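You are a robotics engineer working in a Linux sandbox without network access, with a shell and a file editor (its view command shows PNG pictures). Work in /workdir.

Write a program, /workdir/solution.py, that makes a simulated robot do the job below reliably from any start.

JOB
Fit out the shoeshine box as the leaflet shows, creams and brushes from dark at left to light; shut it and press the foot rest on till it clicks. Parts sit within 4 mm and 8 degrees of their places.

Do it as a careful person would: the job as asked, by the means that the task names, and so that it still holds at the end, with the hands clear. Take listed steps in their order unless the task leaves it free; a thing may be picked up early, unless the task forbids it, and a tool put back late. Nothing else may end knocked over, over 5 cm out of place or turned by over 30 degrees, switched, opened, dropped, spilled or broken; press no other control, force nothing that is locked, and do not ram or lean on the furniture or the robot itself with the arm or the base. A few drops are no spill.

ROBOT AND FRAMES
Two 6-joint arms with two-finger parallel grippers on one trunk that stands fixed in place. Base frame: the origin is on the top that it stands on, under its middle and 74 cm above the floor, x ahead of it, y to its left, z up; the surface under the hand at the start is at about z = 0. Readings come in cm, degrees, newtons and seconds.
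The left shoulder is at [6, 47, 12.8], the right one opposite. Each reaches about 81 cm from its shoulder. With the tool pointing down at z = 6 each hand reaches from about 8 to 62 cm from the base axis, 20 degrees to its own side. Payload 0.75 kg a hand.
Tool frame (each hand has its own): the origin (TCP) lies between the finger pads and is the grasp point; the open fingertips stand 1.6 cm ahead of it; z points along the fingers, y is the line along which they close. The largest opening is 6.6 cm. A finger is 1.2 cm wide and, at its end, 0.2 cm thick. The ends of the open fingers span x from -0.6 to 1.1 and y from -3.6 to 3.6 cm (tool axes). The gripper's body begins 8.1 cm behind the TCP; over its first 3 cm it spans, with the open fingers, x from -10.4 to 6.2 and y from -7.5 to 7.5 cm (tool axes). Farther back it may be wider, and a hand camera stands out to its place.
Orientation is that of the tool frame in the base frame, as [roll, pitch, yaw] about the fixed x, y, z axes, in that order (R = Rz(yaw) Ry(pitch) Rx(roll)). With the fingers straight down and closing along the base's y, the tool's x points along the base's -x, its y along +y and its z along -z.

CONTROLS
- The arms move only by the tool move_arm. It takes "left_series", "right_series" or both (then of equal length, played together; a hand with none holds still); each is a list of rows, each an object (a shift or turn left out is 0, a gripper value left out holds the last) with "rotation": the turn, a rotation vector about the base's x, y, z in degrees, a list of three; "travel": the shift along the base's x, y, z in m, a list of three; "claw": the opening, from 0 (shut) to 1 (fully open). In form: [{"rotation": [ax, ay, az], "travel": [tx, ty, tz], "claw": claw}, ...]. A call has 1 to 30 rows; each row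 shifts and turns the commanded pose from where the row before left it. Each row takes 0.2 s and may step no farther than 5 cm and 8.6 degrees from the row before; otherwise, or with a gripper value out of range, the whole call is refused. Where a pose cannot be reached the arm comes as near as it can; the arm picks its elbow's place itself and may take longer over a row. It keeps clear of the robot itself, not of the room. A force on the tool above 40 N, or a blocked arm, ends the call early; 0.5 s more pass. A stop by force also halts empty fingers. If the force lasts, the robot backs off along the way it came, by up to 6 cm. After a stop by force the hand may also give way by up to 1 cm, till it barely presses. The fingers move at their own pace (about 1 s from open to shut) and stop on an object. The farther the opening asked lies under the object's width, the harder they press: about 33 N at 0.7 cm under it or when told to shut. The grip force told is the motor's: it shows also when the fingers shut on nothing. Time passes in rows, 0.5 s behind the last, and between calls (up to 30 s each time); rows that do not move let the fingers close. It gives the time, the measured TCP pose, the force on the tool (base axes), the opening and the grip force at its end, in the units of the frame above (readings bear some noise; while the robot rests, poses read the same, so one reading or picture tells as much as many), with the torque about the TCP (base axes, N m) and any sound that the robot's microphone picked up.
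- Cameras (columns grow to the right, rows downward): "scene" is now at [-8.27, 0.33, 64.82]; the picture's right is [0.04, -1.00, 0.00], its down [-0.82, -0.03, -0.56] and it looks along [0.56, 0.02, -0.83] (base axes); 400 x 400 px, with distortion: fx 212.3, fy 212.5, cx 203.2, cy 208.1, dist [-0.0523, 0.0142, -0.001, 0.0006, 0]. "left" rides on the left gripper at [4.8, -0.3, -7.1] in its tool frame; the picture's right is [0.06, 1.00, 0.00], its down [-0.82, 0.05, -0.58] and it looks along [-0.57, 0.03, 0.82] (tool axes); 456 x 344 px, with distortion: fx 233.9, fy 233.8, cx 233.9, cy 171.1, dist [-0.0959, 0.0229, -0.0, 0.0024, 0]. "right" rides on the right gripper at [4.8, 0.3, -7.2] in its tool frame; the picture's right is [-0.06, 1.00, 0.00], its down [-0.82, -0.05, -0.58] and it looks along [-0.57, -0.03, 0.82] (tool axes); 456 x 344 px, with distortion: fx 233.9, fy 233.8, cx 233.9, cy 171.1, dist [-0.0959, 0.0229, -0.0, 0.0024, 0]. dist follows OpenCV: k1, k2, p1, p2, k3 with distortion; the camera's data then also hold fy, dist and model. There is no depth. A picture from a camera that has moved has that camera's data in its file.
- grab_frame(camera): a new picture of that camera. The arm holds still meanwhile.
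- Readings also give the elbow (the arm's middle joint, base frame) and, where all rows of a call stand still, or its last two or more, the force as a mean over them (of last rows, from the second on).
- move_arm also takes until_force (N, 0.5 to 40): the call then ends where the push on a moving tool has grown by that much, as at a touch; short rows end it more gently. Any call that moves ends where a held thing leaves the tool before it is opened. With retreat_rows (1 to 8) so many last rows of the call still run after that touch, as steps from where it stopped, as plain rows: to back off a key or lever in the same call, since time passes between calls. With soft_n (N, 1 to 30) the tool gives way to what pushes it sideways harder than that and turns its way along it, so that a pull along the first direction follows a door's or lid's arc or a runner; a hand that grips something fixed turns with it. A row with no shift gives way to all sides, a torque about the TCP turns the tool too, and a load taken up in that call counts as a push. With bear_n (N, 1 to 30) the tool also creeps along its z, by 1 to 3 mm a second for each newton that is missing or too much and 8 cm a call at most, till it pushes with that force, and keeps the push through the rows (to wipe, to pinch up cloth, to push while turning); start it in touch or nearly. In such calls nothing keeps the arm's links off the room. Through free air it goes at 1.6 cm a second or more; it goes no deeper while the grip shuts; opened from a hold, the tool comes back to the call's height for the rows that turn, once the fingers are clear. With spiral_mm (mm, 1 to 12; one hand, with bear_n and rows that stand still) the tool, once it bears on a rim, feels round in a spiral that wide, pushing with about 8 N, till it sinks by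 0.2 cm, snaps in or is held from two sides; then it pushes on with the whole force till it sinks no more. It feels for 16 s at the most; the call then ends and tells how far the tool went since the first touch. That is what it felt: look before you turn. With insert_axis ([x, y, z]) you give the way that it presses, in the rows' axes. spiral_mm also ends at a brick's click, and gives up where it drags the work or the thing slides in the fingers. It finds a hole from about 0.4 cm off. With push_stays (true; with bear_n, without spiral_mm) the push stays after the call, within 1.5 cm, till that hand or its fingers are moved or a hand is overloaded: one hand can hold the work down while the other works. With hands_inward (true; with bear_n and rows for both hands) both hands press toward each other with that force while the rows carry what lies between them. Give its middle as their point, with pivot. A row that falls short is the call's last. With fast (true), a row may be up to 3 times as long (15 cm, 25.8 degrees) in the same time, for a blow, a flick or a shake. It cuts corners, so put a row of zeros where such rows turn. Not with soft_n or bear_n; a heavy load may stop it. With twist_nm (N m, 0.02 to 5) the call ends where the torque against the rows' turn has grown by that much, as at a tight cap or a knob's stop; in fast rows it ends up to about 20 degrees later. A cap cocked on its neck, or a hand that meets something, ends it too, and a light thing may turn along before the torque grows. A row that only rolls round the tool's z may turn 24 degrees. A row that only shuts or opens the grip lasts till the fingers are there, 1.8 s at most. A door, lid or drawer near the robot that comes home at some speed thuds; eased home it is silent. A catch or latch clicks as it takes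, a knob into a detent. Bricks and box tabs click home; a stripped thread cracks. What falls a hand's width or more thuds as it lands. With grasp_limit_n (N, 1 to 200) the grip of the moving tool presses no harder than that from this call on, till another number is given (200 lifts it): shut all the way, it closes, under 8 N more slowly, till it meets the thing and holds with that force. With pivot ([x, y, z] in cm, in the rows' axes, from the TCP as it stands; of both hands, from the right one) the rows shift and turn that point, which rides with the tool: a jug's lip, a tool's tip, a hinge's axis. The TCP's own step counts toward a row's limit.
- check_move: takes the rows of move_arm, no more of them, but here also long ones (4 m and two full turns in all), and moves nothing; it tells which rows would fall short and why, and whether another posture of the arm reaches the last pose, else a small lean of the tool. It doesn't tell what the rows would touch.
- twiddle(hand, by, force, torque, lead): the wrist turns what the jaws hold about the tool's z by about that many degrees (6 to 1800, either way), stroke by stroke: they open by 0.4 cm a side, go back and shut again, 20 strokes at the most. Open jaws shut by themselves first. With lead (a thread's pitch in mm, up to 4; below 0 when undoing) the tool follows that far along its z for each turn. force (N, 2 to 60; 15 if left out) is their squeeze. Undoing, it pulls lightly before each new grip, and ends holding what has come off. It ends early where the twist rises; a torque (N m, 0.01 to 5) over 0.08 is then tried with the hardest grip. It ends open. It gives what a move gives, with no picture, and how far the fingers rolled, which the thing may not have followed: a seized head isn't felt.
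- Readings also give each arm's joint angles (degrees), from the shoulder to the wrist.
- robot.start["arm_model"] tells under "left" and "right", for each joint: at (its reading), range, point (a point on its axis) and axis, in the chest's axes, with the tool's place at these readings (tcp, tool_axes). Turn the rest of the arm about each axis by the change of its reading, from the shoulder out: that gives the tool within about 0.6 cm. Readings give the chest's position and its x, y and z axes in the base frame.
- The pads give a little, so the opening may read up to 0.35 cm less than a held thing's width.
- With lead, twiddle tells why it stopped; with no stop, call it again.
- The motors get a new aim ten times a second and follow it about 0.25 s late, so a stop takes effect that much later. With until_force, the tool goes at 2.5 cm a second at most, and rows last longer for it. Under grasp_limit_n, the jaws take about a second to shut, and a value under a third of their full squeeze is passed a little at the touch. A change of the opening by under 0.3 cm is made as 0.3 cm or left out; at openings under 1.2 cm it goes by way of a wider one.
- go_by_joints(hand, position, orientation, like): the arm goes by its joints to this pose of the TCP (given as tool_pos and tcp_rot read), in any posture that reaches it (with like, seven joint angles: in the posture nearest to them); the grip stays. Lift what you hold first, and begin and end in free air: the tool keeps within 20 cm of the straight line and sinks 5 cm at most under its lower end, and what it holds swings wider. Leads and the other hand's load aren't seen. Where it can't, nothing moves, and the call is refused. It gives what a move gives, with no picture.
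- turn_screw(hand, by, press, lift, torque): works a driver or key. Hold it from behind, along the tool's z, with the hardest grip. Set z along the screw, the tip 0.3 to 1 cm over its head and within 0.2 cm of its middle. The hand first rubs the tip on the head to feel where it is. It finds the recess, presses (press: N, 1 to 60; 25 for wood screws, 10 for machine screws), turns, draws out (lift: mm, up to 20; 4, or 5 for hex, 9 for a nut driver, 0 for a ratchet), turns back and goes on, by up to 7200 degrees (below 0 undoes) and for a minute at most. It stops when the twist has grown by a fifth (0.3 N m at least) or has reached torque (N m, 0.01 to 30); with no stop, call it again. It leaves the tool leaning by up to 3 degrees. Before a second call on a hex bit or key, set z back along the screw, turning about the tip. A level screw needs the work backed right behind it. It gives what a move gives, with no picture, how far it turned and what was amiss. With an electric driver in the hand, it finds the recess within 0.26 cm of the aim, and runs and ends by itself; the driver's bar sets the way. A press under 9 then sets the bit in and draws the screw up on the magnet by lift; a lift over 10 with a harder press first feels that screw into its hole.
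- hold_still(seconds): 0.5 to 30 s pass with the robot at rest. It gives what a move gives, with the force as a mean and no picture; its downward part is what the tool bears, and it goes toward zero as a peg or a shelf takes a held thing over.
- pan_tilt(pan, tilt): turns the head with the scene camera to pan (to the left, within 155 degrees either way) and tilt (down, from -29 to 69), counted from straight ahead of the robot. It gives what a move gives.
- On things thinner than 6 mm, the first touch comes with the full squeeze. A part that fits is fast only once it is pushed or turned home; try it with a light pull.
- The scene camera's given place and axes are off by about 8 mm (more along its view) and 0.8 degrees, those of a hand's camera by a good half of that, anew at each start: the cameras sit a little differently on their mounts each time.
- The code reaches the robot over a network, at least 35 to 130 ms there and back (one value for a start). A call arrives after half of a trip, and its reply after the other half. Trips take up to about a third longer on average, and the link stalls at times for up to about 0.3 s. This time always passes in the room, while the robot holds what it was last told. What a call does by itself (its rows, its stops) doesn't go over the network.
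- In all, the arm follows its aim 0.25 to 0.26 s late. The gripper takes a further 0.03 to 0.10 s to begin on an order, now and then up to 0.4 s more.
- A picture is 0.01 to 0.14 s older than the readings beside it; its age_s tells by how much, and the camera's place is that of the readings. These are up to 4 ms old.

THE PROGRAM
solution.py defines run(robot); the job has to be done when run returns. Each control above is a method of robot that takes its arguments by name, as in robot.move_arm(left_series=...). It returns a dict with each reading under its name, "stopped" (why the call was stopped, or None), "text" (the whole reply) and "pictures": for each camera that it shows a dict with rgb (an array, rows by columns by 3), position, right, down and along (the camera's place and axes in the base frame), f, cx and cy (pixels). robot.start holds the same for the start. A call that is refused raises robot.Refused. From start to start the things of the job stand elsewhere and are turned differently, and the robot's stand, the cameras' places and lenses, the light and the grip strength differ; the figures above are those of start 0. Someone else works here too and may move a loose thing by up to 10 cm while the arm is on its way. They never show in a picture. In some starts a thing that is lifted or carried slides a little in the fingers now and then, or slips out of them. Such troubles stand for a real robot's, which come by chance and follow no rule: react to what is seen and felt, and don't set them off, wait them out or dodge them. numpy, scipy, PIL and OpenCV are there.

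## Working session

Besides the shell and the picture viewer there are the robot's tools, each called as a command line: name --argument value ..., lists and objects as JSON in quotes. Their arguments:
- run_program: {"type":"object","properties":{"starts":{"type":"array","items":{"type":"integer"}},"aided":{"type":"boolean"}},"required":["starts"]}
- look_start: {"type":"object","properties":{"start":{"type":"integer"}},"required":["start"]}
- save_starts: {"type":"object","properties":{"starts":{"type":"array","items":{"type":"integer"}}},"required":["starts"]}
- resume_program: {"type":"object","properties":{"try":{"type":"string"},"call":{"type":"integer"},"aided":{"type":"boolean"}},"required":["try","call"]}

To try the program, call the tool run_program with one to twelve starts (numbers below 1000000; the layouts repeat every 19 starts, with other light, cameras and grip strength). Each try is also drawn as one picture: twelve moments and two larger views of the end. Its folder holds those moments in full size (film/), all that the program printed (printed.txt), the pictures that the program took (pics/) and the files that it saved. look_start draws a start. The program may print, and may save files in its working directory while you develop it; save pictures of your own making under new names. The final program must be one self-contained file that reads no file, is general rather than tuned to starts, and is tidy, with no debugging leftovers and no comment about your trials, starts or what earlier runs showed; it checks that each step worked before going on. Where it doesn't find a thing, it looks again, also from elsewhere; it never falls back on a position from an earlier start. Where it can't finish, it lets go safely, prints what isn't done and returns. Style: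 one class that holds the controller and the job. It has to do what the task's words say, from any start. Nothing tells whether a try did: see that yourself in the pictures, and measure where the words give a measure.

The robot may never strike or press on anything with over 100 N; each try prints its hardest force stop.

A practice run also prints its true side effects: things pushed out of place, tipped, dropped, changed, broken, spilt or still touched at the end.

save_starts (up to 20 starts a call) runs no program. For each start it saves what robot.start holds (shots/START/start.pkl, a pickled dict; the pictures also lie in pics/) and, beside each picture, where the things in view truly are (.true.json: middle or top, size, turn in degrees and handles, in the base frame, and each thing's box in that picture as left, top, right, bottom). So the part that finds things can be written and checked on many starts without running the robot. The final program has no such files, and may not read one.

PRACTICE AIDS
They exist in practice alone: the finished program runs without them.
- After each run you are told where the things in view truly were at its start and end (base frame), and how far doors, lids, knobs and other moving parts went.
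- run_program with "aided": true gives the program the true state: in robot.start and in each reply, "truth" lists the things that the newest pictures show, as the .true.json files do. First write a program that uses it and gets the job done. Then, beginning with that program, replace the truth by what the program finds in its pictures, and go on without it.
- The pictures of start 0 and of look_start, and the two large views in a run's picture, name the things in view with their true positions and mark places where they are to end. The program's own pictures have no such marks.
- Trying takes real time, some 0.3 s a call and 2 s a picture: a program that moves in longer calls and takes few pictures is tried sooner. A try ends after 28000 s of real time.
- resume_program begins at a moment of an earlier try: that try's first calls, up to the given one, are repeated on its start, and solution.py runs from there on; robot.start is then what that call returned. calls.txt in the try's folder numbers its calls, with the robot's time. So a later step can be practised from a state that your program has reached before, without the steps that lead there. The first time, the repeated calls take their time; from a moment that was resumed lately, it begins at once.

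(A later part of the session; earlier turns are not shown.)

```bash
cd /workdir && cat src/f_job.py
```

```text
# ------------------------------------------------------------- the controller

PLAY = 0.7 * np.array([0.25, 0.85, 0.7, 0.2, 0.3, 0.25])  # how far friction holds each joint back
ARM_DOUBT = (1, 1, 1, 3, 3, 3, 1)  # the offsets of the six joints, and the sag
MOUNT_DOUBT = (0.28, 0.28, 0.4, 0.45, 0.45, 0.45)
HEAD_DOUBT = (0.6, 0.6, 0.9, 0.7, 0.7, 0.7)
PARKED = np.array([0, -5, 72, 0, 85, 0])
GAZES = ((0, 56), (0, 66), (0, 44), (30, 56), (-30, 56))
PUSH = 1.1  # how far the hand is commanded beyond a touch while it feels a part in
SETBACKS = 8  # for one step, before the job is given up


def sag(arm, q):
    """How hard the hand's weight pulls on each joint."""
    heights = links(arm, q[..., None, :] + 0.01 * np.eye(7, 6, -1))[2][..., 2, 3]
    return (heights[..., :1] - heights[..., 1:]) / 0.01


def tool_reading(reply, name):
    rotation = Rotation.from_euler("xyz", reply[name + "_tcp_rot"], degrees=True)
    return pose(rotation.as_matrix(), reply[name + "_tool_pos"])


def foot_corners(body):
    return body.half * np.array([(1, 1, 0), (-1, 1, 0), (1, -1, 0), (-1, -1, 0)])


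def outline(body, count=120):
    """Some points on a body's edges, as balls of no size."""
    points = body.samples[::max(1, len(body.samples) // count), 0]
    return np.c_[points, np.zeros(len(points))]


def in_hand(thing, doubt):
    """The covariance of a held part's pose from its doubt about the fingers' hold."""
    return spread(doubt, inv(thing.local) @ at(*PINCH))


class ShoeshineJob:
    """Keeps track of the scene, moves the arms and works through the leaflet's steps.

    Whatever goes wrong raises a RuntimeError; the hands then draw back, the scene is
    looked over again, and the step goes on from where things are."""

    def __init__(self, robot):
        self.robot, start = robot, robot.start
        self.random = np.random.default_rng(0)
        self.covariance, self.nodes, self.things = np.zeros((0, 0)), [], []
        self.done, self.setbacks, self.clicked = set(), 0, False
        self.inspections = [range(LID_STEP), range(LID_STEP, len(STEPS))]
        self.troubles = (RuntimeError, ValueError, robot.Refused)
        self.moved, self.last_seen, self.surveyed = set(), None, False
        self.arms = [self.add_arm(name, start) for name in HANDS]
        self.arms[0].other, self.arms[1].other = self.arms[::-1]
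        given = camera(start["pictures"]["scene"]).given
        self.head = self.add_node(None, given, spread(HEAD_DOUBT), name="scene", given=given)
        self.table = self.add_thing("table", SHAPES["table"], at(), np.zeros((6, 6)))

    # ------------------------------------------------------------ the filter

    def extend(self, covariance):
        size = len(self.covariance)
        self.covariance = block_diag(self.covariance, covariance)
        return slice(size, len(self.covariance))

    def add_node(self, parent, local, covariance, **fields):
        """A frame whose uncertain pose is given in its parent's frame."""
        node = SimpleNamespace(parent=parent, local=local, index=self.extend(covariance), **fields)
        self.nodes.append(node)
        return node

    def add_thing(self, kind, body, local, covariance):
        """A thing that was lost comes back as the same frame, so what sits on it comes along."""
        lost = [node for node in self.nodes if getattr(node, "kind", None) == kind and node.lost]
        thing = lost[0] if lost else self.add_node(None, local, covariance, kind=kind)
        vars(thing).update(body=body, step=None, lost=False, sure=kind not in WANTED, misses=0, votes=0.0, quality=None)
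        self.things.append(thing)
        return thing

    def forget(self, thing):
        """A thing is not where it was thought to be, and has to be found again."""
        self.last_seen = apply(self.place_of(thing), thing.body.centre)[0]
        self.things = [other for other in self.things if other is not thing]
        self.done.discard(thing.step)
        thing.lost = True

    def thing(self, kind):
        for thing in self.things:
            if thing.kind == kind:
                return thing
        raise RuntimeError(f"the {kind} is not to be seen")

    def missing(self):
        return list(WANTED - Counter(thing.kind for thing in self.things))

    def in_doubt(self):
        """The kinds of things that are missing, unsure or moved; with a part in hand, only the large ones."""
        kinds = {*self.missing(), *(thing.kind for thing in self.things if not thing.sure), *self.moved}
        return sorted(kinds & set(LARGE if any(arm.held for arm in self.arms) else WANTED))

    def add_arm(self, name, start):
        arm = arm_geometry(start["arm_model"][name], np.array(start["chest position"]))
        arm.name, arm.held, arm.width = name, None, start[name + "_gripper_width"]
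        arm.index, arm.errors = self.extend(np.diag(np.square(ARM_DOUBT))), np.zeros(7)
        arm.reading = arm.command = solve(arm, tool_reading(start, name))
        arm.lead, arm.side, arm.adrift = np.zeros(6), np.zeros(6), True
        arm.lens = camera(start["pictures"][name])
        arm.mount = inv(tool_reading(start, name)) @ arm.lens.given
        arm.eye = self.add_node(arm, arm.mount, spread(MOUNT_DOUBT), name=name)
        self.refresh(arm)
        return arm

    def offsets(self, arm, q):
        return arm.errors[:6] + arm.errors[6] * sag(arm, q)

    def refresh(self, arm):
        """Where the arm truly is, and how that depends on its errors."""
        arm.angles = arm.reading + self.offsets(arm, arm.reading)
        arm.upper_pose, arm.fore_pose, arm.pose = links(arm, arm.angles)
        moved = links(arm, arm.angles + 0.001 * np.eye(6))[2] @ inv(arm.pose)
        rates = np.array([twist(T) for T in moved]).T / 0.001
        arm.slopes = np.c_[rates, rates @ sag(arm, arm.reading)]

    def note(self, arm, tool):
        """Take in a new reading of the tool's pose; the offsets drift as the joints move."""
        reading = solve(arm, tool)
        drift = 0.12 ** 2 * min(norm(reading - arm.reading) / 60, 1) * np.array([0.3, 0.5, 0.5, 1, 1, 1, 0.1])
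        self.covariance[arm.index, arm.index] += np.diag(drift)
        arm.reading = reading
        self.refresh(arm)

    def is_arm(self, node):
        return any(node is arm for arm in self.arms)

    def place_of(self, node):
        if node is None:
            return at()
        return node.pose if self.is_arm(node) else self.place_of(node.parent) @ node.local

    def slopes(self, node):
        """How a frame moves, in the base frame, with the filter's errors."""
        if node is None:
            return np.zeros((6, len(self.covariance)))
        H = self.slopes(None if self.is_arm(node) else node.parent)
        H[:, node.index] = node.slopes if self.is_arm(node) else adjoint(self.place_of(node))
        return H

    def relative_slopes(self, node, other):
        return adjoint(inv(self.place_of(node))) @ (self.slopes(node) - self.slopes(other))

    def reset(self, thing, parent, local, covariance):
        thing.parent, thing.local = parent, local
        self.covariance[thing.index] = self.covariance[:, thing.index] = 0
        self.covariance[thing.index, thing.index] = covariance

    def loosen(self, thing, covariance):
        self.covariance[thing.index, thing.index] += covariance

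    def update(self, H, root, u, information):
        """Learn from a fit of the motion root @ u, whose slopes are H."""
        gain = self.covariance @ H.T @ np.linalg.inv(root).T
        self.covariance -= gain @ (np.eye(6) - np.linalg.inv(np.eye(6) + information)) @ gain.T
        change = gain @ u
        for node in self.nodes:
            node.local = node.local @ motion(change[node.index])
        for arm in self.arms:
            arm.errors = arm.errors + change[arm.index]
            self.refresh(arm)

    # ---------------------------------------------------------------- seeing

    def bodies(self, *without):
        return [(t.body, self.place_of(t)) for t in self.things if all(t is not w for w in without)]

    def arm_bodies(self, arm, grown=0.0):
        return [(fingers_shape(round(arm.width, 1), grown), arm.pose), (link_shape(PALM, 3 * grown), arm.pose),
                (link_shape(FOREARM, 6 * grown), arm.fore_pose),
                (link_shape(UPPER_ARM, 6 * grown), arm.upper_pose)]

    def scenery(self, eye, *without):
        """All that a camera may see, in its own frame."""
        items, W = self.bodies(*without), inv(self.place_of(eye))
        for arm in self.arms:
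            items += self.arm_bodies(arm, 0.06)[:1] if arm.eye is eye else self.arm_bodies(arm, 0.25)
        return [(body, W @ T) for body, T in items]

    def stray(self, thing):
        """The covariance of what may have happened to a thing unnoticed."""
        if self.is_arm(thing.parent):
            return in_hand(thing, (0.6, 0.05, 0.6, 2, 9, 2))
        doubt = (0.4, 0.4, 1.0, 4, 4, 4) if thing.parent else (0.9, 0.9, 0.02, 0.1, 0.1, 3)
        return lying(thing.body, self.place_of(thing), doubt)

    def mishaps(self, thing):
        """Poses far from the expected one: a held part may have swung, a seated one may have stuck."""
        if self.is_arm(thing.parent):
            return at(*PINCH) @ pose(turn(1, np.array([-20, 20, -40, 40]))) @ at(*-PINCH) @ thing.local
        return shifted(thing.local, np.outer((2, 4), Z)) if thing.parent else []

    def fit_to(self, cam, eye, thing, others, extra=0):
        """Fit a thing to a picture within its doubt; a fit far beyond that has no merit."""
        H, T = self.relative_slopes(thing, eye), inv(self.place_of(eye)) @ self.place_of(thing)
        blur = 0.012 + (0.003 if eye is self.head else 0.0012) * norm(apply(T, thing.body.centre)[0])
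        noise = spread([blur] * 3 + [np.degrees(blur / norm(thing.body.half))] * 3, at(*thing.body.centre))
        fit = align(cam, thing.body, T, H @ self.covariance @ H.T + noise + extra, others)
        if fit:
            fit.slopes, fit.start, fit.leap = H, thing.local, fit.u @ fit.u
            fit.merit = fit.quality * (fit.leap < 25)
        return fit

    def measure(self, cam, eye, thing, keen=False):
        """Learn from a thing's fit, searching more widely if it is poor; its quality is None if little shows."""
        others, start = self.scenery(eye, thing), thing.local
        fit = self.fit_to(cam, eye, thing, others)
        merit, held = fit.merit if fit else 0.0, self.is_arm(thing.parent)
        own = held and eye.parent is thing.parent
        poor = bool(fit) and fit.amount > 10 and merit < (0.33 if own else 0.42)
        if poor or keen and held and not own:
            bar, wider = max(0.55 if own else 0.48, merit + 0.1), []
            for thing.local in (start, *(self.mishaps(thing) if keen and merit < 0.42 else ())):
                wider.append(self.fit_to(cam, eye, thing, others, self.stray(thing)))
            wider = [f for f in wider if f and f.amount > 10 and f.merit - 0.01 * f.leap * bool(merit) > bar]
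            thing.local = start
            if wider:
                fit = max(wider, key=lambda f: f.merit - 0.01 * f.leap)
                thing.local, merit = fit.start, fit.merit
                self.loosen(thing, self.stray(thing))
        if merit > 0.33:
            self.update(fit.slopes, fit.root, fit.u, fit.information)
        thing.quality = merit * (merit > 0.33) if fit and fit.amount > 8 else None

    def look(self, eye, last=None):
        """Take a picture and measure all things in it, the surest first and the one that matters last."""
        cam = camera(self.robot.grab_frame(camera=eye.name)["pictures"][eye.name])
        if eye is self.head:
            eye.local, eye.given = cam.given @ inv(eye.given) @ eye.local, cam.given
        else:
            self.note(eye.parent, cam.given @ inv(eye.parent.mount))
        for thing in sorted(self.things[1:], key=lambda t: (t is last, t.kind != "box", -norm(t.body.half))):
            self.measure(cam, eye, thing, thing is last)
        loose = [thing for thing in self.things[2:] if thing.parent is None and thing.kind in WANTED]
        balance(cam, self.scenery(eye))
        for thing in loose:
            if thing.quality == 0:
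                self.question(cam, eye, thing)
            elif thing.quality and not thing.sure:
                self.confirm(cam, eye, thing)
        return cam

    def question(self, cam, eye, thing):
        """A loose thing does not fit the picture: see whether it stands elsewhere or is gone."""
        view, T, others = self.place_of(eye), self.place_of(thing), self.scenery(eye, thing)
        here = evidence(cam, thing.body, inv(view) @ T, others)
        if here.pixels < 60 or here.share < 0.2:
            return

        def ground(points, margin):
            return np.where(norm(points[:, :2] - T[:2, 3]) < 14 + margin, 0, -np.inf)

        rests = shifted(T, -T[:3, 3] * (1, 1, 0))[None]
        fit = find(cam, view, surprises(cam, others), thing.body, rests, ground, others)
        if convincing(fit, thing.kind):
            old, new = (apply(place, thing.body.corners) for place in (T, fit.rest))
            if norm(old[:, None] - new).min(1).max() > 1.5:
                self.moved.add(thing.kind)
                thing.sure, thing.votes = False, 0.0
            self.adopt(eye, thing, fit)
        elif here.gain < -0.3:
            thing.sure = False

    def adopt(self, eye, thing, fit):
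        """Put a thing where a search has found it."""
        tilt = 0.08 if fit.rest[2, 2] > 0.999 else 2
        self.reset(thing, None, fit.rest, lying(thing.body, fit.rest, (4, 4, tilt / 4, tilt, tilt, 15)))
        H, slack = self.relative_slopes(thing, eye), 0.1 + 0.015 * norm(thing.body.half)
        root = np.linalg.cholesky(H @ self.covariance @ H.T + spread([slack] * 3 + [1.5] * 3, at(*thing.body.centre)))
        error = twist(inv(fit.rest) @ self.place_of(eye) @ fit.pose)
        self.update(H, root, np.linalg.solve(root, error), 1e3 * np.eye(6))

    def ground(self, kinds):
        """A function for the height of the topmost of these things under points."""
        floors = [(t.body.solids[0], self.place_of(t)) for t in self.things if t.kind in kinds]

        def heights(points, margin):
            levels = np.full(len(points), -np.inf)
            for floor, T in floors:
                over = (np.abs(apply(inv(T), points) - floor.centre)[:, :2] < floor.half[:2] + margin).all(1)
                levels[over] = np.maximum(levels[over], T[2, 3] + floor.centre[2] + floor.half[2])
            return levels
        return heights

    def sought(self, kind):
        """The body, the attitudes and the ground with which a missing thing is searched for."""
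        if kind in ("board", "leaflet") or kind == "box" and self.surveyed:
            return SHAPES[kind], at()[None], self.ground(["table"] + ["board"] * (kind == "box"))
        if self.surveyed:
            return SHAPES[kind], rests_of(kind), self.ground(("table", "board", "box", "lid"))
        body = shape(SHAPES[kind].solids + STANDS[kind].solids) if kind in STANDS else SHAPES[kind]
        return body, at()[None], self.ground(["board"])

    def spot(self, cam, eye, kinds):
        """Search a picture for missing things; the best explanations are taken first."""
        while kinds := [kind for kind in kinds if kind in self.missing()]:
            view, others = self.place_of(eye), self.scenery(eye)
            balance(cam, others)
            surprise, wants = surprises(cam, others), {kind: self.sought(kind) for kind in kinds}
            fits = {kind: find(cam, view, surprise, *wants[kind], others) for kind in kinds}
            kinds = sorted((k for k in kinds if convincing(fits[k], k)), key=lambda k: -fits[k].score)
            for kind in kinds:
                body, fit = wants[kind][0], fits[kind]
                if kind == kinds[0] or evidence(cam, body, fit.pose, self.scenery(eye)).gain > 0.7 * fit.seen.gain:
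                    self.adopt(eye, self.add_thing(kind, body, fit.rest, np.zeros((6, 6))), fit)

    def confirm(self, cam, eye, thing):
        """Judge a thing by a further picture, also the other way round."""
        view, others, T = self.place_of(eye), self.scenery(eye, thing), self.place_of(thing)
        fit = judge(cam, view, thing.body, T, others)
        two_ways = thing.kind in ("box", "long divider", "foot rest") or T[2, 2] < 0.9
        turned = two_ways and judge(cam, view, thing.body, slid(thing.body, T, 180 * Z), others)
        if fit and turned:
            thing.votes += fit.score - turned.score
            if thing.votes < 0:
                thing.votes, fit = -thing.votes, turned
                self.adopt(eye, thing, fit)
        thing.sure = convincing(fit, thing.kind, 0.6) and (not two_ways or thing.votes > 0.1 * fit.score)

    def check_mount(self, arm, cam):
        """The open fingers show where the camera sits on the hand."""
        H = -adjoint(inv(arm.pose)) @ (self.slopes(arm.eye) - self.slopes(arm))
        fit = align(cam, fingers_shape(round(arm.width, 2), sections=2), inv(arm.eye.local),
                    H @ self.covariance @ H.T + spread([0.02] * 3 + [0.1] * 3), [])
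        if fit and fit.quality > 0.3:
            self.update(H, fit.root, fit.u, fit.information)

    def go_and_see(self, target, last=None):
        """Bring a free hand's camera high over a point and take a picture."""
        obstacles = self.bodies() + [(OVER_BOARD, self.place_of(self.thing("board")))]
        best = (np.inf, None, None)
        for arm in (arm for arm in self.arms if not arm.held):
            tools = viewpoints(arm.eye.local, target, (23, 28), (10, 25, 40)).reshape(-1, 4, 4)
            costs = (reach_cost(arm, [tools], WIDEST, obstacles, (1.5, 4)) + self.random.uniform(0, 0.6, len(tools))
                     + 0.003 * norm(solve(arm, tools) - PARKED))
            best = min(best, (costs.min(), arm, tools[costs.argmin()]), key=lambda option: option[0])
        if best[1] is None:
            return self.look(self.head, last), self.head
        _, arm, tool = best
        self.park(arm.other)
        self.set_opening(arm, WIDEST)
        self.travel(arm, solve(arm, tool))
        return self.look(arm.eye, last), arm.eye

    def overview(self):
        """Find the large things with the head's camera, turning the head if need be."""
        for thing in [thing for thing in self.things if thing.kind == "leaflet" and not thing.sure]:
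            self.forget(thing)
        for pan, tilt in 2 * GAZES:
            if not set(LARGE[:2]) & set(self.missing()):
                return
            self.robot.pan_tilt(pan=pan, tilt=tilt)
            cam = self.look(self.head)
            for kind in LARGE:
                if kind == "board" or "board" not in self.missing():
                    self.spot(cam, self.head, [kind])
            for thing in self.things[:0:-1]:
                self.measure(cam, self.head, thing)
                thing.sure |= thing.kind in LARGE[:2]
        raise RuntimeError("the board or the leaflet is not to be seen")

    def search_points(self):
        """Where to look for missing things: near the last sight first, then all over the board."""
        board = self.place_of(self.thing("board"))[:3, 3]
        points = [board + (x, y, 2) for x, y in ((0, 27), (0, -24), (3, 0), (9, 22), (9, -8), (-8, 25), (-8, -5))]
        if self.last_seen is not None:
            near = self.last_seen * (1, 1, 0) + np.array([(0, 0, 2), (0, 10, 2), (0, -10, 2), (9, 0, 2), (-9, 0, 2)])
            points = [*near, *points, *(board + (x, y, 0) for x in (-20, 10) for y in (-42, -15, 15, 45))]
        return points

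    def take_stock(self):
        """Look around until all things are found, and each is borne out by a second picture."""
        self.overview()
        points = self.search_points()
        for count in range(2 * len(points) + 12):
            self.overview()
            self.moved.clear()
            if not self.in_doubt():
                return
            unsure = [thing for thing in self.things if not thing.sure and thing.kind in self.in_doubt()]
            doubted = unsure[0] if unsure and (count >= 3 or self.surveyed or not self.missing()) else None
            target = apply(self.place_of(doubted), doubted.body.centre)[0] if doubted else points[0]
            points = points if doubted else points[1:] + points[:1]
            cam, eye = self.go_and_see(target, doubted)
            if eye.parent and not self.surveyed:
                self.check_mount(eye.parent, cam)
            self.spot(cam, eye, list(WANTED))
            if doubted and not doubted.sure:
                doubted.misses += 1
                if doubted.misses > (2 if doubted.quality else 0):
                    self.forget(doubted)
                    self.spot(cam, eye, list(WANTED))
                    points = self.search_points() if self.surveyed else points
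        raise RuntimeError("not found: " + ", ".join(self.in_doubt()))

    def survey(self):
        """Find everything for the first time; from then on a stand is a thing of its own."""
        for arm in self.arms:
            self.check_mount(arm, arm.lens)
        self.take_stock()
        for thing in [thing for thing in self.things if thing.kind in STANDS]:
            thing.body = SHAPES[thing.kind]
            self.add_thing("stand", STANDS[thing.kind], thing.local, spread((0.15, 0.15, 0.02, 0.1, 0.1, 0.5)))
        self.surveyed = True

    def check_scene(self):
        if self.in_doubt():
            raise RuntimeError("not where it was: " + ", ".join(self.in_doubt()))
```

```bash
cd /workdir && cat src/g_move.py src/z_dev.py
```

```text
    # ---------------------------------------------------------------- moving

    def take_in(self, arm, reply):
        """Note a move's readings; a move that ended early leaves the commanded pose unknown."""
        for each in self.arms:
            self.note(each, tool_reading(reply, each.name))
            each.width = reply[each.name + "_gripper_width"]
        self.clicked |= "snap" in reply["text"] or "click" in reply["text"]
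        cut_short = reply["stopped"] or "out of reach" in reply["text"]
        if cut_short:
            arm.command = arm.reading + arm.lead * ("the measured one" not in reply["text"])
            arm.side, arm.adrift = np.zeros(6), True
        for each in self.arms:
            if each.held and each.width < 0.4 * each.grip_width:
                thing, each.held = each.held, None
                self.forget(thing)
                raise RuntimeError(f"the {thing.kind} has slipped out of the fingers")
        return cut_short

    def anchor(self, arm):
        """Make the commanded pose known by giving it outright."""
        arm.command = np.clip(arm.reading + arm.lead, LOWEST, HIGHEST)
        tool = links(arm, arm.command)[2]
        reply = self.robot.go_by_joints(
            hand=arm.name, position=tool[:3, 3].tolist(), like=np.insert(arm.command, 2, 0).tolist(),
            orientation=Rotation.from_matrix(tool[:3, :3]).as_euler("xyz", degrees=True).tolist())
        arm.adrift = False
        self.take_in(arm, reply)

    def send(self, arm, commands):
        """Play commanded joint angles as rows of shifts and turns."""
        rows, before = [], links(arm, arm.command)[2]
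        for T in links(arm, np.clip(commands, LOWEST - 5, HIGHEST + 3))[2]:
            travel, rotation = T[:3, 3] - before[:3, 3], twist(T @ inv(before))[3:]
            count = int(max(norm(travel) / 4.8, norm(rotation) / 8.4)) + 1
            rows += [{"travel": (travel / count / 100).tolist(), "rotation": (rotation / count).tolist()}] * count
            before = T
        arm.command = solve(arm, before)
        for first in range(0, len(rows), 30):
            reply = self.robot.move_arm(**{arm.name + "_series": rows[first:first + 30]})
            if self.take_in(arm, reply):
                raise RuntimeError(f"the {arm.name} arm was stopped: {reply['stopped'] or 'out of reach'}")

    def set_opening(self, arm, width):
        if width == 0 or abs(width - arm.width) > 0.2:
            self.take_in(arm, self.robot.move_arm(**{arm.name + "_series": [{"claw": min(width / WIDEST, 1.0)}]}))

    def drive(self, arm, path, pace):
        """Follow true joint angles, leading each joint by its friction and its sag."""
        tools = links(arm, path)[2]
        turns = Rotation.from_matrix(tools[1:, :3, :3] @ np.swapaxes(tools[:-1, :3, :3], 1, 2)).magnitude()
        efforts = np.maximum(norm(np.diff(tools[:, :3, 3], axis=0)), np.degrees(turns) / 1.8) / pace
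        time = np.linspace(0, 1, int(efforts.sum()) + 3)[1:]
        path = resample(path, efforts, time - 0.05 * np.sin(2 * np.pi * time))
        path = path - self.offsets(arm, path)
        commands, still, far = [], arm.reading, norm(path[-1] - arm.reading) > 5
        for q in path:
            moves = np.abs(q - still) > 0.1
            arm.side, still = np.where(moves, np.sign(q - still), arm.side), np.where(moves, q, still)
            commands.append(q + arm.lead + arm.side * PLAY)
        self.send(arm, commands + commands[-1:] * int(far))
        arm.lead = np.clip(arm.lead + (1 if far else 0.7) * (path[-1] - arm.reading), -6, 6)

    def straight_path(self, arm, target):
        """The joint angles on the tool's straight way to a pose, or None."""
        rotation, travel = twist(target @ inv(arm.pose))[3:], target[:3, 3] - arm.pose[:3, 3]
        shares = np.linspace(0, 1, 12)[:, None]
        turns = Rotation.from_rotvec(shares * rotation, degrees=True).as_matrix()
        path = solve(arm, pose(turns @ arm.pose[:3, :3], arm.pose[:3, 3] + shares * travel))
        inside = (path > np.minimum(LOWEST - 5, path[0] - 1)) & (path < np.maximum(HIGHEST + 3, path[0] + 1))
        return path if inside.all() and np.abs(np.diff(path, axis=0)).max() < 20 else None

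    def glide(self, arm, target, pace=1.0):
        path = self.straight_path(arm, target)
        if path is None:
            raise RuntimeError(f"the {arm.name} arm cannot move straight there")
        self.drive(arm, path, pace)

    def lift(self, arm, height):
        """Raise a hand straight up, as far as the arm can."""
        for share in (1, 0.8, 0.6, 0.4, 0.2):
            path = self.straight_path(arm, shifted(arm.pose, share * height * Z))
            if path is not None:
                return self.drive(arm, path, 1.0)

    def nudge(self, arm, step):
        """Shift the commanded pose a little; a reversal of the waist needs an extra push."""
        across = turn(2, arm.angles[0])[:, 1]
        if abs(step @ across) > 0.04:
            step = step + 0.2 * across * (np.sign(step @ across) - arm.side[0])
        shares = np.linspace(0, 1, int(norm(step) / 0.55) + 2)[1:, None]
        commands = solve(arm, shifted(links(arm, arm.command)[2], shares * step))
        arm.side = np.clip(arm.side + (commands[-1] - arm.command) / PLAY, -1, 1)
        self.send(arm, commands)

    def wiggle(self, arm, target):
        """Move the held part a little toward a tool pose in a fading circle, which frees the joints."""
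        foot, aim = (apply(T, arm.held.local[:3, 3])[0] for T in (arm.pose, target))
        goal = shifted(at(yaw=twist(target @ inv(arm.pose))[5]) @ shifted(arm.pose, -foot), aim)
        goal[:2, 3] = 0.7 * goal[:2, 3] + 0.3 * arm.pose[:2, 3]
        step = solve(arm, goal) - arm.angles - arm.side * PLAY
        rates = (solve(arm, shifted(arm.pose, 0.1 * np.array([X, Y]))) - arm.angles).T @ (10, 10j)
        time = np.arange(1, 17)[:, None] / 16
        swing = (0.15 * (1 - time) * rates + (1.6 - 0.6 * time) * PLAY * rates / np.abs(rates)) * (time < 1)
        self.send(arm, arm.command + step * np.minimum(2.5 * time, 1) + (swing * np.exp(6.4j * np.pi * time)).real)
        arm.side = np.zeros(6)

    def load(self, arm):
        """The balls of the fingers and of what they hold, in the tool frame."""
        balls = finger_balls(arm.width)[::2]
        if arm.held:
            points = outline(arm.held.body)
            balls = np.r_[balls, np.c_[apply(arm.held.local, points[:, :3]), points[:, 3]]]
        return balls

    def obstacles(self, arm, *without):
        """What an arm has to keep clear of when it travels."""
        return self.bodies(arm.held, *without) + self.arm_bodies(arm.other)

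    def travel(self, arm, goal):
        """Go to true joint angles, lifting the arm on the way as far as it needs."""
        if arm.adrift:
            self.anchor(arm)
        lifts = np.outer((0, 5, 11, 19, 32), np.eye(6)[1])
        routes = np.array([(arm.angles, arm.angles - a, goal - b, goal) for a in lifts for b in lifts])
        route = best_route(arm, routes, self.load(arm), self.obstacles(arm))
        if route is None:
            raise RuntimeError(f"no free way for the {arm.name} arm")
        lengths = norm(np.diff(route, axis=0) * LEVERS)
        self.drive(arm, resample(route, lengths, np.linspace(0, 1, 120)), 3.0)

    def park(self, arm):
        goal = PARKED + np.clip(arm.angles, -60, 60) * (0, 0, 0, 0.5, 0, 1)
        if norm((goal - arm.angles)[:3]) > 8:
            self.travel(arm, goal)

    def raise_arms(self):
        for arm in self.arms:
            for goal in (np.r_[arm.angles[0], PARKED[1:3], arm.angles[3:]], PARKED):
                self.drive(arm, np.linspace(arm.angles, goal, 20), 3.0)
            self.anchor(arm)

    def draw_back(self, arm):
        """Get a hand out of close quarters by the straight ways that leave it most room."""
        for _ in range(3):
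            obstacles, load, best = self.obstacles(arm), self.load(arm), (0.0, None)
            balls = np.r_[load, PALM_BALLS]
            now = clearance(obstacles, arm.pose, balls, 4)
            for way in unit(np.array([Z, -arm.pose[:3, 2], Z - arm.pose[:3, 2], Z - X, Z + Y, Z - Y])):
                path = self.straight_path(arm, shifted(arm.pose, 5 * way))
                if now < 2.5 and path is not None:
                    upper, fore, tool = links(arm, path)
                    room = np.minimum(clearance(obstacles, tool, balls, 4), arm_clearance(obstacles, upper, fore) + 1)
                    gain = room[-1] - room[0] + 0.3 * way[2] - 5 * max(min(room[0], 0.5) - room.min() - 0.1, 0)
                    best = max(best, (gain, path), key=lambda option: option[0])
            if best[1] is None:
                return
            self.drive(arm, best[1], 1.0)

    def opening_for(self, tool, width, obstacles):
        """The widest useful opening around a part that leaves the fingers some room."""
        spares = np.array([2.0, 1.5, 1.1, 0.8, 0.5])
        openings = np.clip(width + spares, 1.25, WIDEST)
        room = clearance(obstacles[2:], tool, finger_balls(openings), 2)
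        return openings[np.argmax(np.minimum(spares / 2, room) + 0.01 * spares)]


# DEV HOOKS
import pickle, time, traceback, os, builtins
np.set_printoptions(precision=2, suppress=True, linewidth=200)
J=ShoeshineJob
LOG=[]; MOVES=[]
OUT=open('dev.txt','w',buffering=1)
def P(*a): builtins.print(*a,file=OUT)
def print(*a):
    P('##',*a); builtins.print(*a)
    if 'Setback' in a[0] or 'Stopped' in a[0]: P('   at',' < '.join(f.name for f in traceback.extract_tb(a[1].__traceback__)[::-1] if f.name not in('new','f')))
class Spy:
    def __init__(s,r): s.r=r; s.start=r.start; s.Refused=r.Refused; s.n=0; s.last={}; s.pic=None; s.clock=0
    def __getattr__(s,k):
        def f(**kw):
            s.n+=1; r=getattr(s.r,k)(**kw); s.clock=r.get('clock',s.clock)
            if k=='grab_frame': s.pic=r
            else:
                s.last=r
                extra=[l for l in r['text'].split('\n') if not l.startswith(('clock','left_','right_','chest','head')) and 'joints allow' not in l and 'stops so far' not in l and 'hardest press' not in l]
                if r['stopped'] or extra: P('  !!',s.n,k,r['stopped'],' | '.join(extra)[:300],[r[h+'_wrist_force'] for h in HANDS])
            return r
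        return f
def wrap(name,after=None,before=None):
    old=getattr(J,name)
    def new(self,*a,**k):
        if before: before(self,*a,**k)
        r=old(self,*a,**k)
        if after: after(self,r,*a,**k)
        return r
    setattr(J,name,new)
def bname(t): return next((k for k,v in {**SHAPES,**{'+'+k:v for k,v in STANDS.items()}}.items() if v is t.body),'*'+t.kind)
def unname(n): return STANDS[n[1:]] if n[0]=='+' else shape(SHAPES[n[1:]].solids+STANDS[n[1:]].solids) if n[0]=='*' else SHAPES[n]
def rel(s,t):
    T=s.place_of(t)
    try: S=s.seat_of(s.now)
    except RuntimeError: return twist(T)
    return twist(inv(S)@T) if norm(S[:3,3]-T[:3,3])<12 else twist(T)
def after_look(self,cam,eye,last=None):
    r=self.robot.pic
    LOG.append(dict(n=self.robot.n,eye=eye.name,C=self.place_of(eye),pic={k:v for k,v in r['pictures'][eye.name].items() if k!='rgb'},truth=r.get('truth'),last=last and last.kind,step=self.now,
        things=[(t.kind,bname(t),self.place_of(t),t.quality) for t in self.things],
        arms=[(a.angles,a.width,a.pose,a.fore_pose,a.upper_pose,a.errors,a.reading) for a in self.arms]))
    b=[t.quality for t in self.things if t.kind=='box']; d=lambda q: q if q is None else '%.2f'%q
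    P('  look',self.robot.n,eye.name,'box',b and d(b[0]),'|',last and 'q '+str(d(last.quality)),last and rel(self,last),'bad:',[t.kind for t in self.things[1:] if t.quality==0 and t.kind not in('stand','leaflet')])
def desc(T): return 'p%s z%s cam%s'%(T[:3,3].round(1),T[:3,2].round(2),T[:3,0].round(1))
def save(self):
    r=self.robot; self.robot=None; tr=self.troubles; self.troubles=None; N=[t for t in self.nodes if hasattr(t,'body')]; B=[t.body for t in N]; names=[bname(t) for t in N]
    L=[a.lens.image for a in self.arms]
    for a in self.arms: a.lens.image=None
    for t,n in zip(N,names): t.body=n
    pickle.dump(self.__dict__,open('ckpt%d.pkl'%r.n,'wb'))
    for t,b in zip(N,B): t.body=b
    for a,l in zip(self.arms,L): a.lens.image=l
    self.robot=r; self.troubles=tr
def before_step(self,step):
    self.now=step; P('STEP',step,STEPS[step][0],'call',self.robot.n,'clock',self.robot.clock,'cpu',round(time.process_time())); save(self)
    if step>LAST: raise KeyboardInterrupt
J.now=0
wrap('look',after_look); wrap('do_step',before=before_step)
wrap('recover',before=lambda s: (P('RECOVER',s.robot.n),s.surveyed and save(s)))
wrap('adopt',lambda s,r,e,t,f: P(' adopt',s.robot.n,e.name,t.kind,twist(s.place_of(t)).round(1),'q%.2f g%.1f sh%.2f sc%.0f'%(f.quality,f.seen.gain,f.seen.share,f.score)))
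wrap('forget',before=lambda s,t: P(' forget',s.robot.n,t.kind,twist(s.place_of(t)).round(1)))
wrap('survey',lambda s,r: [P(' found',t.kind,twist(s.place_of(t))[[0,1,5]].round(1),'votes %.0f'%t.votes) for t in s.things if t.kind in WANTED])
wrap('take_hold',before=lambda s,r: P(' plan',r.arm.name,'%.2f'%r.cost,desc(s.place_of(r.thing)@r.tool),solve(r.arm,s.place_of(r.thing)@r.tool).round()))
wrap('attach',lambda s,r,p,h: P(' holds',s.robot.n,p.arm.name,'width',p.arm.width,'miss',twist(h@p.grip)))
wrap('line_up',before=lambda s,th,st,rel: P(' put',th.parent.name,twist(rel),desc(s.seat_of(st)@rel@inv(th.local)),solve(th.parent,s.seat_of(st)@rel@inv(th.local)).round()))
wrap('plan_handover',lambda s,r,th,st: P(' way %.2f'%r.cost,*((desc(inv(th.local)),'->',desc(r.grip),'at',twist(r.part).round()) if r.cost<1e9 else ())))
def after_move(tag):
    def f(s,r,arm,*a,**k):
        if arm.held and norm(s.seat_of(s.now)[:3,3]-s.place_of(arm.held)[:3,3])<12:
            P('   ',tag,s.robot.n,rel(s,arm.held),'F',s.robot.last[arm.name+'_wrist_force'],arm.width)
        elif tag=='nudge' and arm.width<.1: P('    press',s.robot.n,arm.pose[:3,3],'F',s.robot.last[arm.name+'_wrist_force'])
    return f
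wrap('feel_in',lambda s,r,*a: P('  felt',r,'h %.2f'%s.heights(*a[:2]).max(),'box',twist(s.place_of(s.thing('box')))[[0,1,5]]))
wrap('sits_well',lambda s,r,t: P('  sits',r,'%.2f'%s.misplacement(t),rel(s,t)))
for _t in('wiggle','nudge','glide'): wrap(_t,after_move(_t))
wrap('drive',lambda s,r,a,path,pace: MOVES.append((s.robot.n,a.name,a.command.copy(),a.reading.copy(),a.side.copy(),a.held and a.held.kind,pace,a.lead.copy(),path[-1]-a.angles)))
wrap('anchor',lambda s,r,a: P(' anchor',s.robot.n,a.name,a.command-a.reading,a.lead))
def run(robot):
    job=J(Spy(robot))
    try:
        if CKPT:
            r=job.robot; d=job.__dict__; job.__dict__={**d,**pickle.load(open(CKPT,'rb'))}; job.troubles=d['troubles']; job.moved=job.moved if isinstance(job.moved,set) else set(); job.robot=r; r.n=int(CKPT.split('ckpt')[-1][:-4]); J.raise_arms=lambda s: None
            for t in job.nodes:
                if hasattr(t,'body'): t.body=unname(t.body)
            if not RECOVER:
                old=J.recover; J.recover=lambda s: setattr(J,'recover',old)
        if SKIP: wrap('survey',lambda s,r: (s.done.update(SKIP),s.inspections.pop(0)))
        job.run()
    except KeyboardInterrupt: pass
    except Exception: traceback.print_exc(file=OUT); builtins.print(traceback.format_exc()[-300:])
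    P('END',job.robot.n,job.robot.clock,round(time.process_time()))
    pickle.dump(LOG,open('log.pkl','wb')); pickle.dump(MOVES,open('moves.pkl','wb')); OUT.close()
```

```bash
cd /workdir && sed -n 1,250p src/h_skill.py
```

```text
    # -------------------------------------------------------------- planning

    def seat_of(self, step):
        _, support, place = STEPS[step]
        return self.place_of(self.thing(support)) @ place

    def rise_for(self, step):
        """How high over its seat a part is clear of the box."""
        kind, _, place = STEPS[step]
        return 9.6 - place[2, 3] if place[2, 3] < 1 else HANDLING[kind].gate + 2.2

    def lift_for(self, thing, T):
        """How far a part is lifted straight up from a pose: out of its stand, or out of the box."""
        box = self.thing("box")
        inside = (np.abs(apply(inv(self.place_of(box)) @ T, thing.body.centre)[0]) < box.body.half)[:2].all()
        return max(3.2, 10.5 - apply(T, thing.body.corners)[:, 2].min()) if inside else 3.2

    def whim(self, shape_of):
        """Random extra costs, so that a step that went wrong is tried in another way."""
        return self.random.uniform(0, 0.4 * self.setbacks, np.shape(shape_of))

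    def placing(self, arm, thing, step, grips, widths):
        return placing_cost(arm, thing.kind, self.seat_of(step), self.rise_for(step), grips, widths,
                            self.bodies(thing))

    def way_costs(self, thing, step, starts):
        """For each arm and grasp: the cost of starting with it and getting the part to its seat."""
        table, copies = grasps(thing.kind), len(HANDLING[thing.kind].turns)
        latest = [self.placing(arm, thing, step, table.poses, table.widths)[0] + table.costs for arm in self.arms]
        totals = starts + np.tile(latest, copies)
        for passes in range(1, 4):
            if totals.min() < starts.min() + passes * HANDOVER_COST + 0.5:
                break
            latest = [relay_cost(thing.kind, costs) for costs in latest[::-1]]
            totals = np.minimum(totals, starts + np.tile(latest, copies))
        return totals + self.whim(totals)

    def plan_pick(self, thing, step, T):
        """The arm and the grasp with which a part gets from a pose to its seat most easily."""
        table, lift = all_grasps(thing.kind), self.lift_for(thing, T)
        costs, tools = zip(*(picking_cost(arm, T @ table.poses, table.widths, self.bodies(thing), lift)
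                             for arm in self.arms))
        totals = self.way_costs(thing, step, np.array(costs))
        side, k = np.unravel_index(totals.argmin(), totals.shape)
        return SimpleNamespace(cost=totals.min(), thing=thing, arm=self.arms[side], grip=table.poses[k],
                               width=table.widths[k], tool=inv(T) @ tools[side][k], lift=lift)

    def plan_handover(self, thing, step):
        """Where the other hand takes over the held part, and with which grasp."""
        table, giver, grip = all_grasps(thing.kind), thing.parent, inv(thing.local)
        sharing = sharing_cost(grip, giver.width, table.poses, table.widths)
        costs = self.way_costs(thing, step, np.array([sharing + (np.inf if arm is giver else 0)
                                                      for arm in self.arms])).min(0)
        places = apply(self.place_of(self.thing("box")), np.array(spots((-6, 1), (-8, 0, 8), (17, 22))))
        best = SimpleNamespace(cost=np.inf)
        for k in varied(table.poses, costs, 20):
            if costs[k] + 0.7 < best.cost:
                extra, part = meeting(giver, grip, giver.other, table.poses[k], places, self.bodies(thing))
                if costs[k] + extra < best.cost:
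                    best = SimpleNamespace(cost=costs[k] + extra, part=part, thing=thing, arm=giver.other,
                                           grip=table.poses[k], tool=table.poses[k], width=table.widths[k])
        return best

    # ---------------------------------------------------------------- skills

    def take_hold(self, plan):
        """Bring the fingers around a part, shut them, and make sure that they hold it."""
        arm, thing = plan.arm, plan.thing

        def aim(back):
            return backed(self.place_of(thing) @ plan.tool, back)

        self.set_opening(arm, self.opening_for(aim(0), plan.width, self.obstacles(arm, thing)))
        self.travel(arm, solve(arm, aim(STANDOFF)))
        if not self.is_arm(thing.parent):
            self.look(self.head)
        for back in (STANDOFF / 2, 0):
            self.loosen(thing, lying(thing.body, self.place_of(thing), (0.1, 0.1, 0.03, 0.3, 0.3, 0.8)))
            self.look(arm.eye, thing)
            self.check_scene()
            self.glide(arm, aim(back))
        flat = np.ptp(apply(self.place_of(thing), thing.body.corners)[:, 2]) < 1 and thing.parent is None
        for _ in range(3):
            error = (apply(aim(0), PINCH) - apply(arm.pose, PINCH))[0]
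            if norm(error) > 0.15:
                self.nudge(arm, 0.8 * error)
        if flat:
            self.nudge(arm, -0.6 * Z)
        held = inv(arm.pose) @ self.place_of(thing)
        self.set_opening(arm, 0)
        if not max(plan.width - 0.5, 0.12) < arm.width < plan.width + 0.4:
            self.set_opening(arm, min(plan.width + 1, WIDEST))
            thing.sure = thing.parent is not None
            raise RuntimeError(f"the fingers missed the {thing.kind}")
        return held

    def attach(self, plan, held):
        """The pads have centred the part and turned it square to them."""
        arm, thing = plan.arm, plan.thing
        pinch, closing = apply(held @ plan.grip, PINCH)[0], (held @ plan.grip)[:3, 1]
        square = motion(np.r_[0, 0, 0, np.degrees(np.cross(closing, Y))])
        thing.local = shifted(square @ shifted(held, -pinch), pinch * (1, 0, 1))
        self.reset(thing, arm, thing.local, in_hand(thing, (0.12, 0.05, 0.12, 1.5, 2, 1.2)))
        arm.held, arm.grip_width, self.clicked = thing, arm.width, False

    def pick_up(self, step):
        """Take the handiest of the loose parts that a step can use."""
        kind = STEPS[step][0]
        plans = [self.plan_pick(t, step, self.place_of(t)) for t in self.things if t.kind == kind and t.step is None]
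        plan = min(plans, key=lambda each: each.cost)
        if np.isinf(plan.cost):
            plan.thing.sure = plan.thing.parent is not None
            raise RuntimeError(f"no way to get the {kind} to its place")
        self.park(plan.arm.other)
        self.attach(plan, self.take_hold(plan))
        self.lift(plan.arm, plan.lift)
        self.look(plan.arm.eye, plan.thing)
        return plan.thing

    def carry(self, arm, target):
        """Bring the held part to a pose; it may slide in the fingers on the way."""
        self.travel(arm, solve(arm, target @ inv(arm.held.local)))
        self.loosen(arm.held, in_hand(arm.held, (0.2, 0.02, 0.2, 0.7, 2.5, 0.7)))

    def hand_over(self, thing, step):
        giver, plan = thing.parent, self.plan_handover(thing, step)
        if np.isinf(plan.cost):
            self.set_down(giver, step)
            raise RuntimeError(f"no way to hand over the {thing.kind}")
        self.park(plan.arm)
        self.carry(giver, plan.part)
        self.look(giver.eye, thing)
        self.attach(plan, self.take_hold(plan))
        giver.held = None
        self.set_opening(giver, max(giver.width + 1.3, 1.5))
        self.glide(giver, backed(giver.pose, STANDOFF))
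        self.look(giver.eye, thing)
        self.park(giver)

    def set_down(self, arm, step=None):
        """Put the held part on a free patch of the board, from where it can be taken to its seat."""
        thing, count, board = arm.held, 4000, self.place_of(self.thing("board"))
        places = apply(board, self.random.uniform((-11, -37, 0.2), (11, 37, 1.5), (count, 3))) + BOARD_TOP * Z
        parts = pose(turn(2, self.random.uniform(0, 360, count))) @ self.random.choice(rests_of(thing.kind), count)
        parts = shifted(parts, places)
        tools, obstacles = parts @ inv(thing.local), self.bodies(thing)
        costs = (strain(clearance(obstacles[2:], parts, outline(thing.body, 40), 4), 0.7, 4)
                 + reach_cost(arm, [tools, shifted(tools, 6 * Z)], arm.width + 1, obstacles, (0.1, 0.8))
                 + 3 * places[:, 2] - parts[:, 2, 2])
        choices = varied(tools, costs, 6, 12)
        if not len(choices):
            raise RuntimeError(f"no room to set down the {thing.kind}")
        best = min(choices, key=lambda k: costs[k] + (step is not None and min(self.plan_pick(thing, step, parts[k]).cost, 20)))
        self.park(arm.other)
        self.carry(arm, shifted(parts[best], 6 * Z))
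        self.glide(arm, tools[best])
        arm.held = None
        self.forget(thing)
        self.set_opening(arm, min(arm.width + 1.3, WIDEST))
        self.lift(arm, 6)

    def watch_from(self, arm, thing, seat, heights):
        """Put the free hand where its camera tells most about a part on its way down."""
        parts = [seat @ at(z=height) for height in heights]
        hands = [(body, T @ inv(thing.local)) for T in parts
                 for body in (fingers_shape(round(arm.other.width + 1, 1)), link_shape(PALM))]
        obstacles = (self.obstacles(arm) + hands + [(thing.body, T) for T in parts]
                     + [(BESIDE_BOARD, self.place_of(self.thing("board")))])
        tools = viewpoints(arm.eye.local, apply(parts[0], thing.body.centre * 0.5)[0],
                           norm(thing.body.half) * 0.6 + np.array([13, 17, 22]), (25, 40, 55, 68))
        cost = reach_cost(arm, [tools.reshape(-1, 4, 4)], WIDEST, obstacles, (2.5, 4.5)).reshape(tools.shape[:2])
        cost += 0.002 * norm(solve(arm, tools) - arm.angles) + self.whim(cost)
        tools, cost = tools[np.arange(len(cost)), cost.argmin(1)], cost.min(1)
        scene, best = self.bodies(thing) + hands[:2], (np.inf, None)
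        slopes = np.vstack([adjoint(at(*-corner))[:3] for corner in foot_corners(thing.body)])
        known = np.linalg.inv(in_hand(thing, (0.3, 0.1, 0.3, 1.5, 3, 1.5)))
        for k in varied(tools, cost, 30, 5):
            W = inv(tools[k] @ arm.eye.local)
            others = [(body, W @ T) for body, T in scene] + [(fingers_shape(WIDEST), inv(arm.eye.local))]
            edges = trace(arm.lens, thing.body, W @ parts[0], others)
            doubt = np.linalg.inv(known + (edges.jacobian.T * np.minimum(edges.length * 0.02, 0.2)) @ edges.jacobian)
            best = min(best, (cost[k] + 15 * np.sqrt(np.trace(slopes @ doubt @ slopes.T) / 4), k))
        if best[1] is not None:
            self.set_opening(arm, WIDEST)
            self.travel(arm, solve(arm, tools[best[1]]))

    def look_with_both(self, arm, thing):
        self.look(arm.eye, thing)
        quality = thing.quality
        self.look(arm.other.eye, thing)
        thing.quality = thing.quality or quality

    def jostle(self, thing):
        """A held part has touched its seat: it may have turned in the fingers and shoved the box."""
        self.loosen(thing, in_hand(thing, (0.05, 0.02, 0.05, 0.5, 2, 0.5)))
        self.loosen(self.thing("box"), spread((0.15, 0.15, 0, 0, 0, 0.6)))

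    def heights(self, thing, step):
        """How high over its seat the corners of a part's foot are."""
        return apply(inv(self.seat_of(step)) @ self.place_of(thing), foot_corners(thing.body))[:, 2]

    def aim(self, thing, step, release, height):
        """The tool pose that holds a part at a height over its seat."""
        return self.seat_of(step) @ shifted(release, (height - release[2, 3]) * Z) @ inv(thing.local)

    def release_for(self, thing, step):
        """The pose, on its seat, in which the hand can let go of a part as it holds it, or None."""
        arm = thing.parent
        cost, release = self.placing(arm, thing, step, inv(thing.local)[None], np.array([arm.width + 0.1]))
        return release[0] if np.isfinite(cost[0]) else None

    def deliver(self, thing, step):
        """Get a held part onto its seat, by way of the other hand if need be."""
        put_in = self.work_in if HANDLING[thing.kind].gate else self.lower
        for _ in range(7):
            release = self.release_for(thing, step)
            if release is None:
                self.hand_over(thing, step)
            elif self.line_up(thing, step, release) and put_in(thing, step, release):
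                return self.let_go(thing, step, release)
        self.set_down(thing.parent, step)
        raise RuntimeError(f"no good hold on the {thing.kind}")

    def still_fits(self, thing, step, release, planned):
        """Whether the hand can go on with a part that may have slid in the fingers."""
        arm, slide = thing.parent, twist(at(*-PINCH) @ thing.local @ inv(planned) @ at(*PINCH))
        if norm(slide / (0.5, 0.5, 0.5, 4, 4, 4)) < 1:
            return True
        stations = [self.aim(thing, step, release, height)[None] for height in (release[2, 3], self.rise_for(step))]
        return np.isfinite(reach_cost(arm, stations, arm.width + 0.3, self.bodies(thing), (-0.05, 0.6))[0])

    def line_up(self, thing, step, release):
        """Bring a part over its seat under both cameras; False if it has slid too far in the fingers."""
        arm, rules, rise, drop = thing.parent, HANDLING[thing.kind], self.rise_for(step), release[2, 3]
        inward = np.sign(inv(STEPS[step][2])[1, 3]) * Y
        entry = min((shifted(release @ at(yaw=askew), shift * inward) for shift, askew in rules.entries),
                    key=lambda T: posture_cost(solve(arm, self.aim(thing, step, T, rise))))
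        planned = thing.local
        self.park(arm.other)
        self.carry(arm, self.aim(thing, step, entry, rise) @ thing.local)
        self.watch_from(arm.other, thing, self.seat_of(step) @ shifted(release, -drop * Z),
                        (max(rules.gate, drop) + 1, drop, rise))
        self.look_with_both(arm, thing)
        self.check_scene()
        if not self.still_fits(thing, step, release, planned):
            return False
        if norm(twist(inv(self.place_of(thing)) @ self.seat_of(step) @ entry) / (0.4, 0.4, np.inf, 2, 2, 5)) > 1:
            self.glide(arm, self.aim(thing, step, entry, rise - 0.5))
        if np.any(rules.entries):
```

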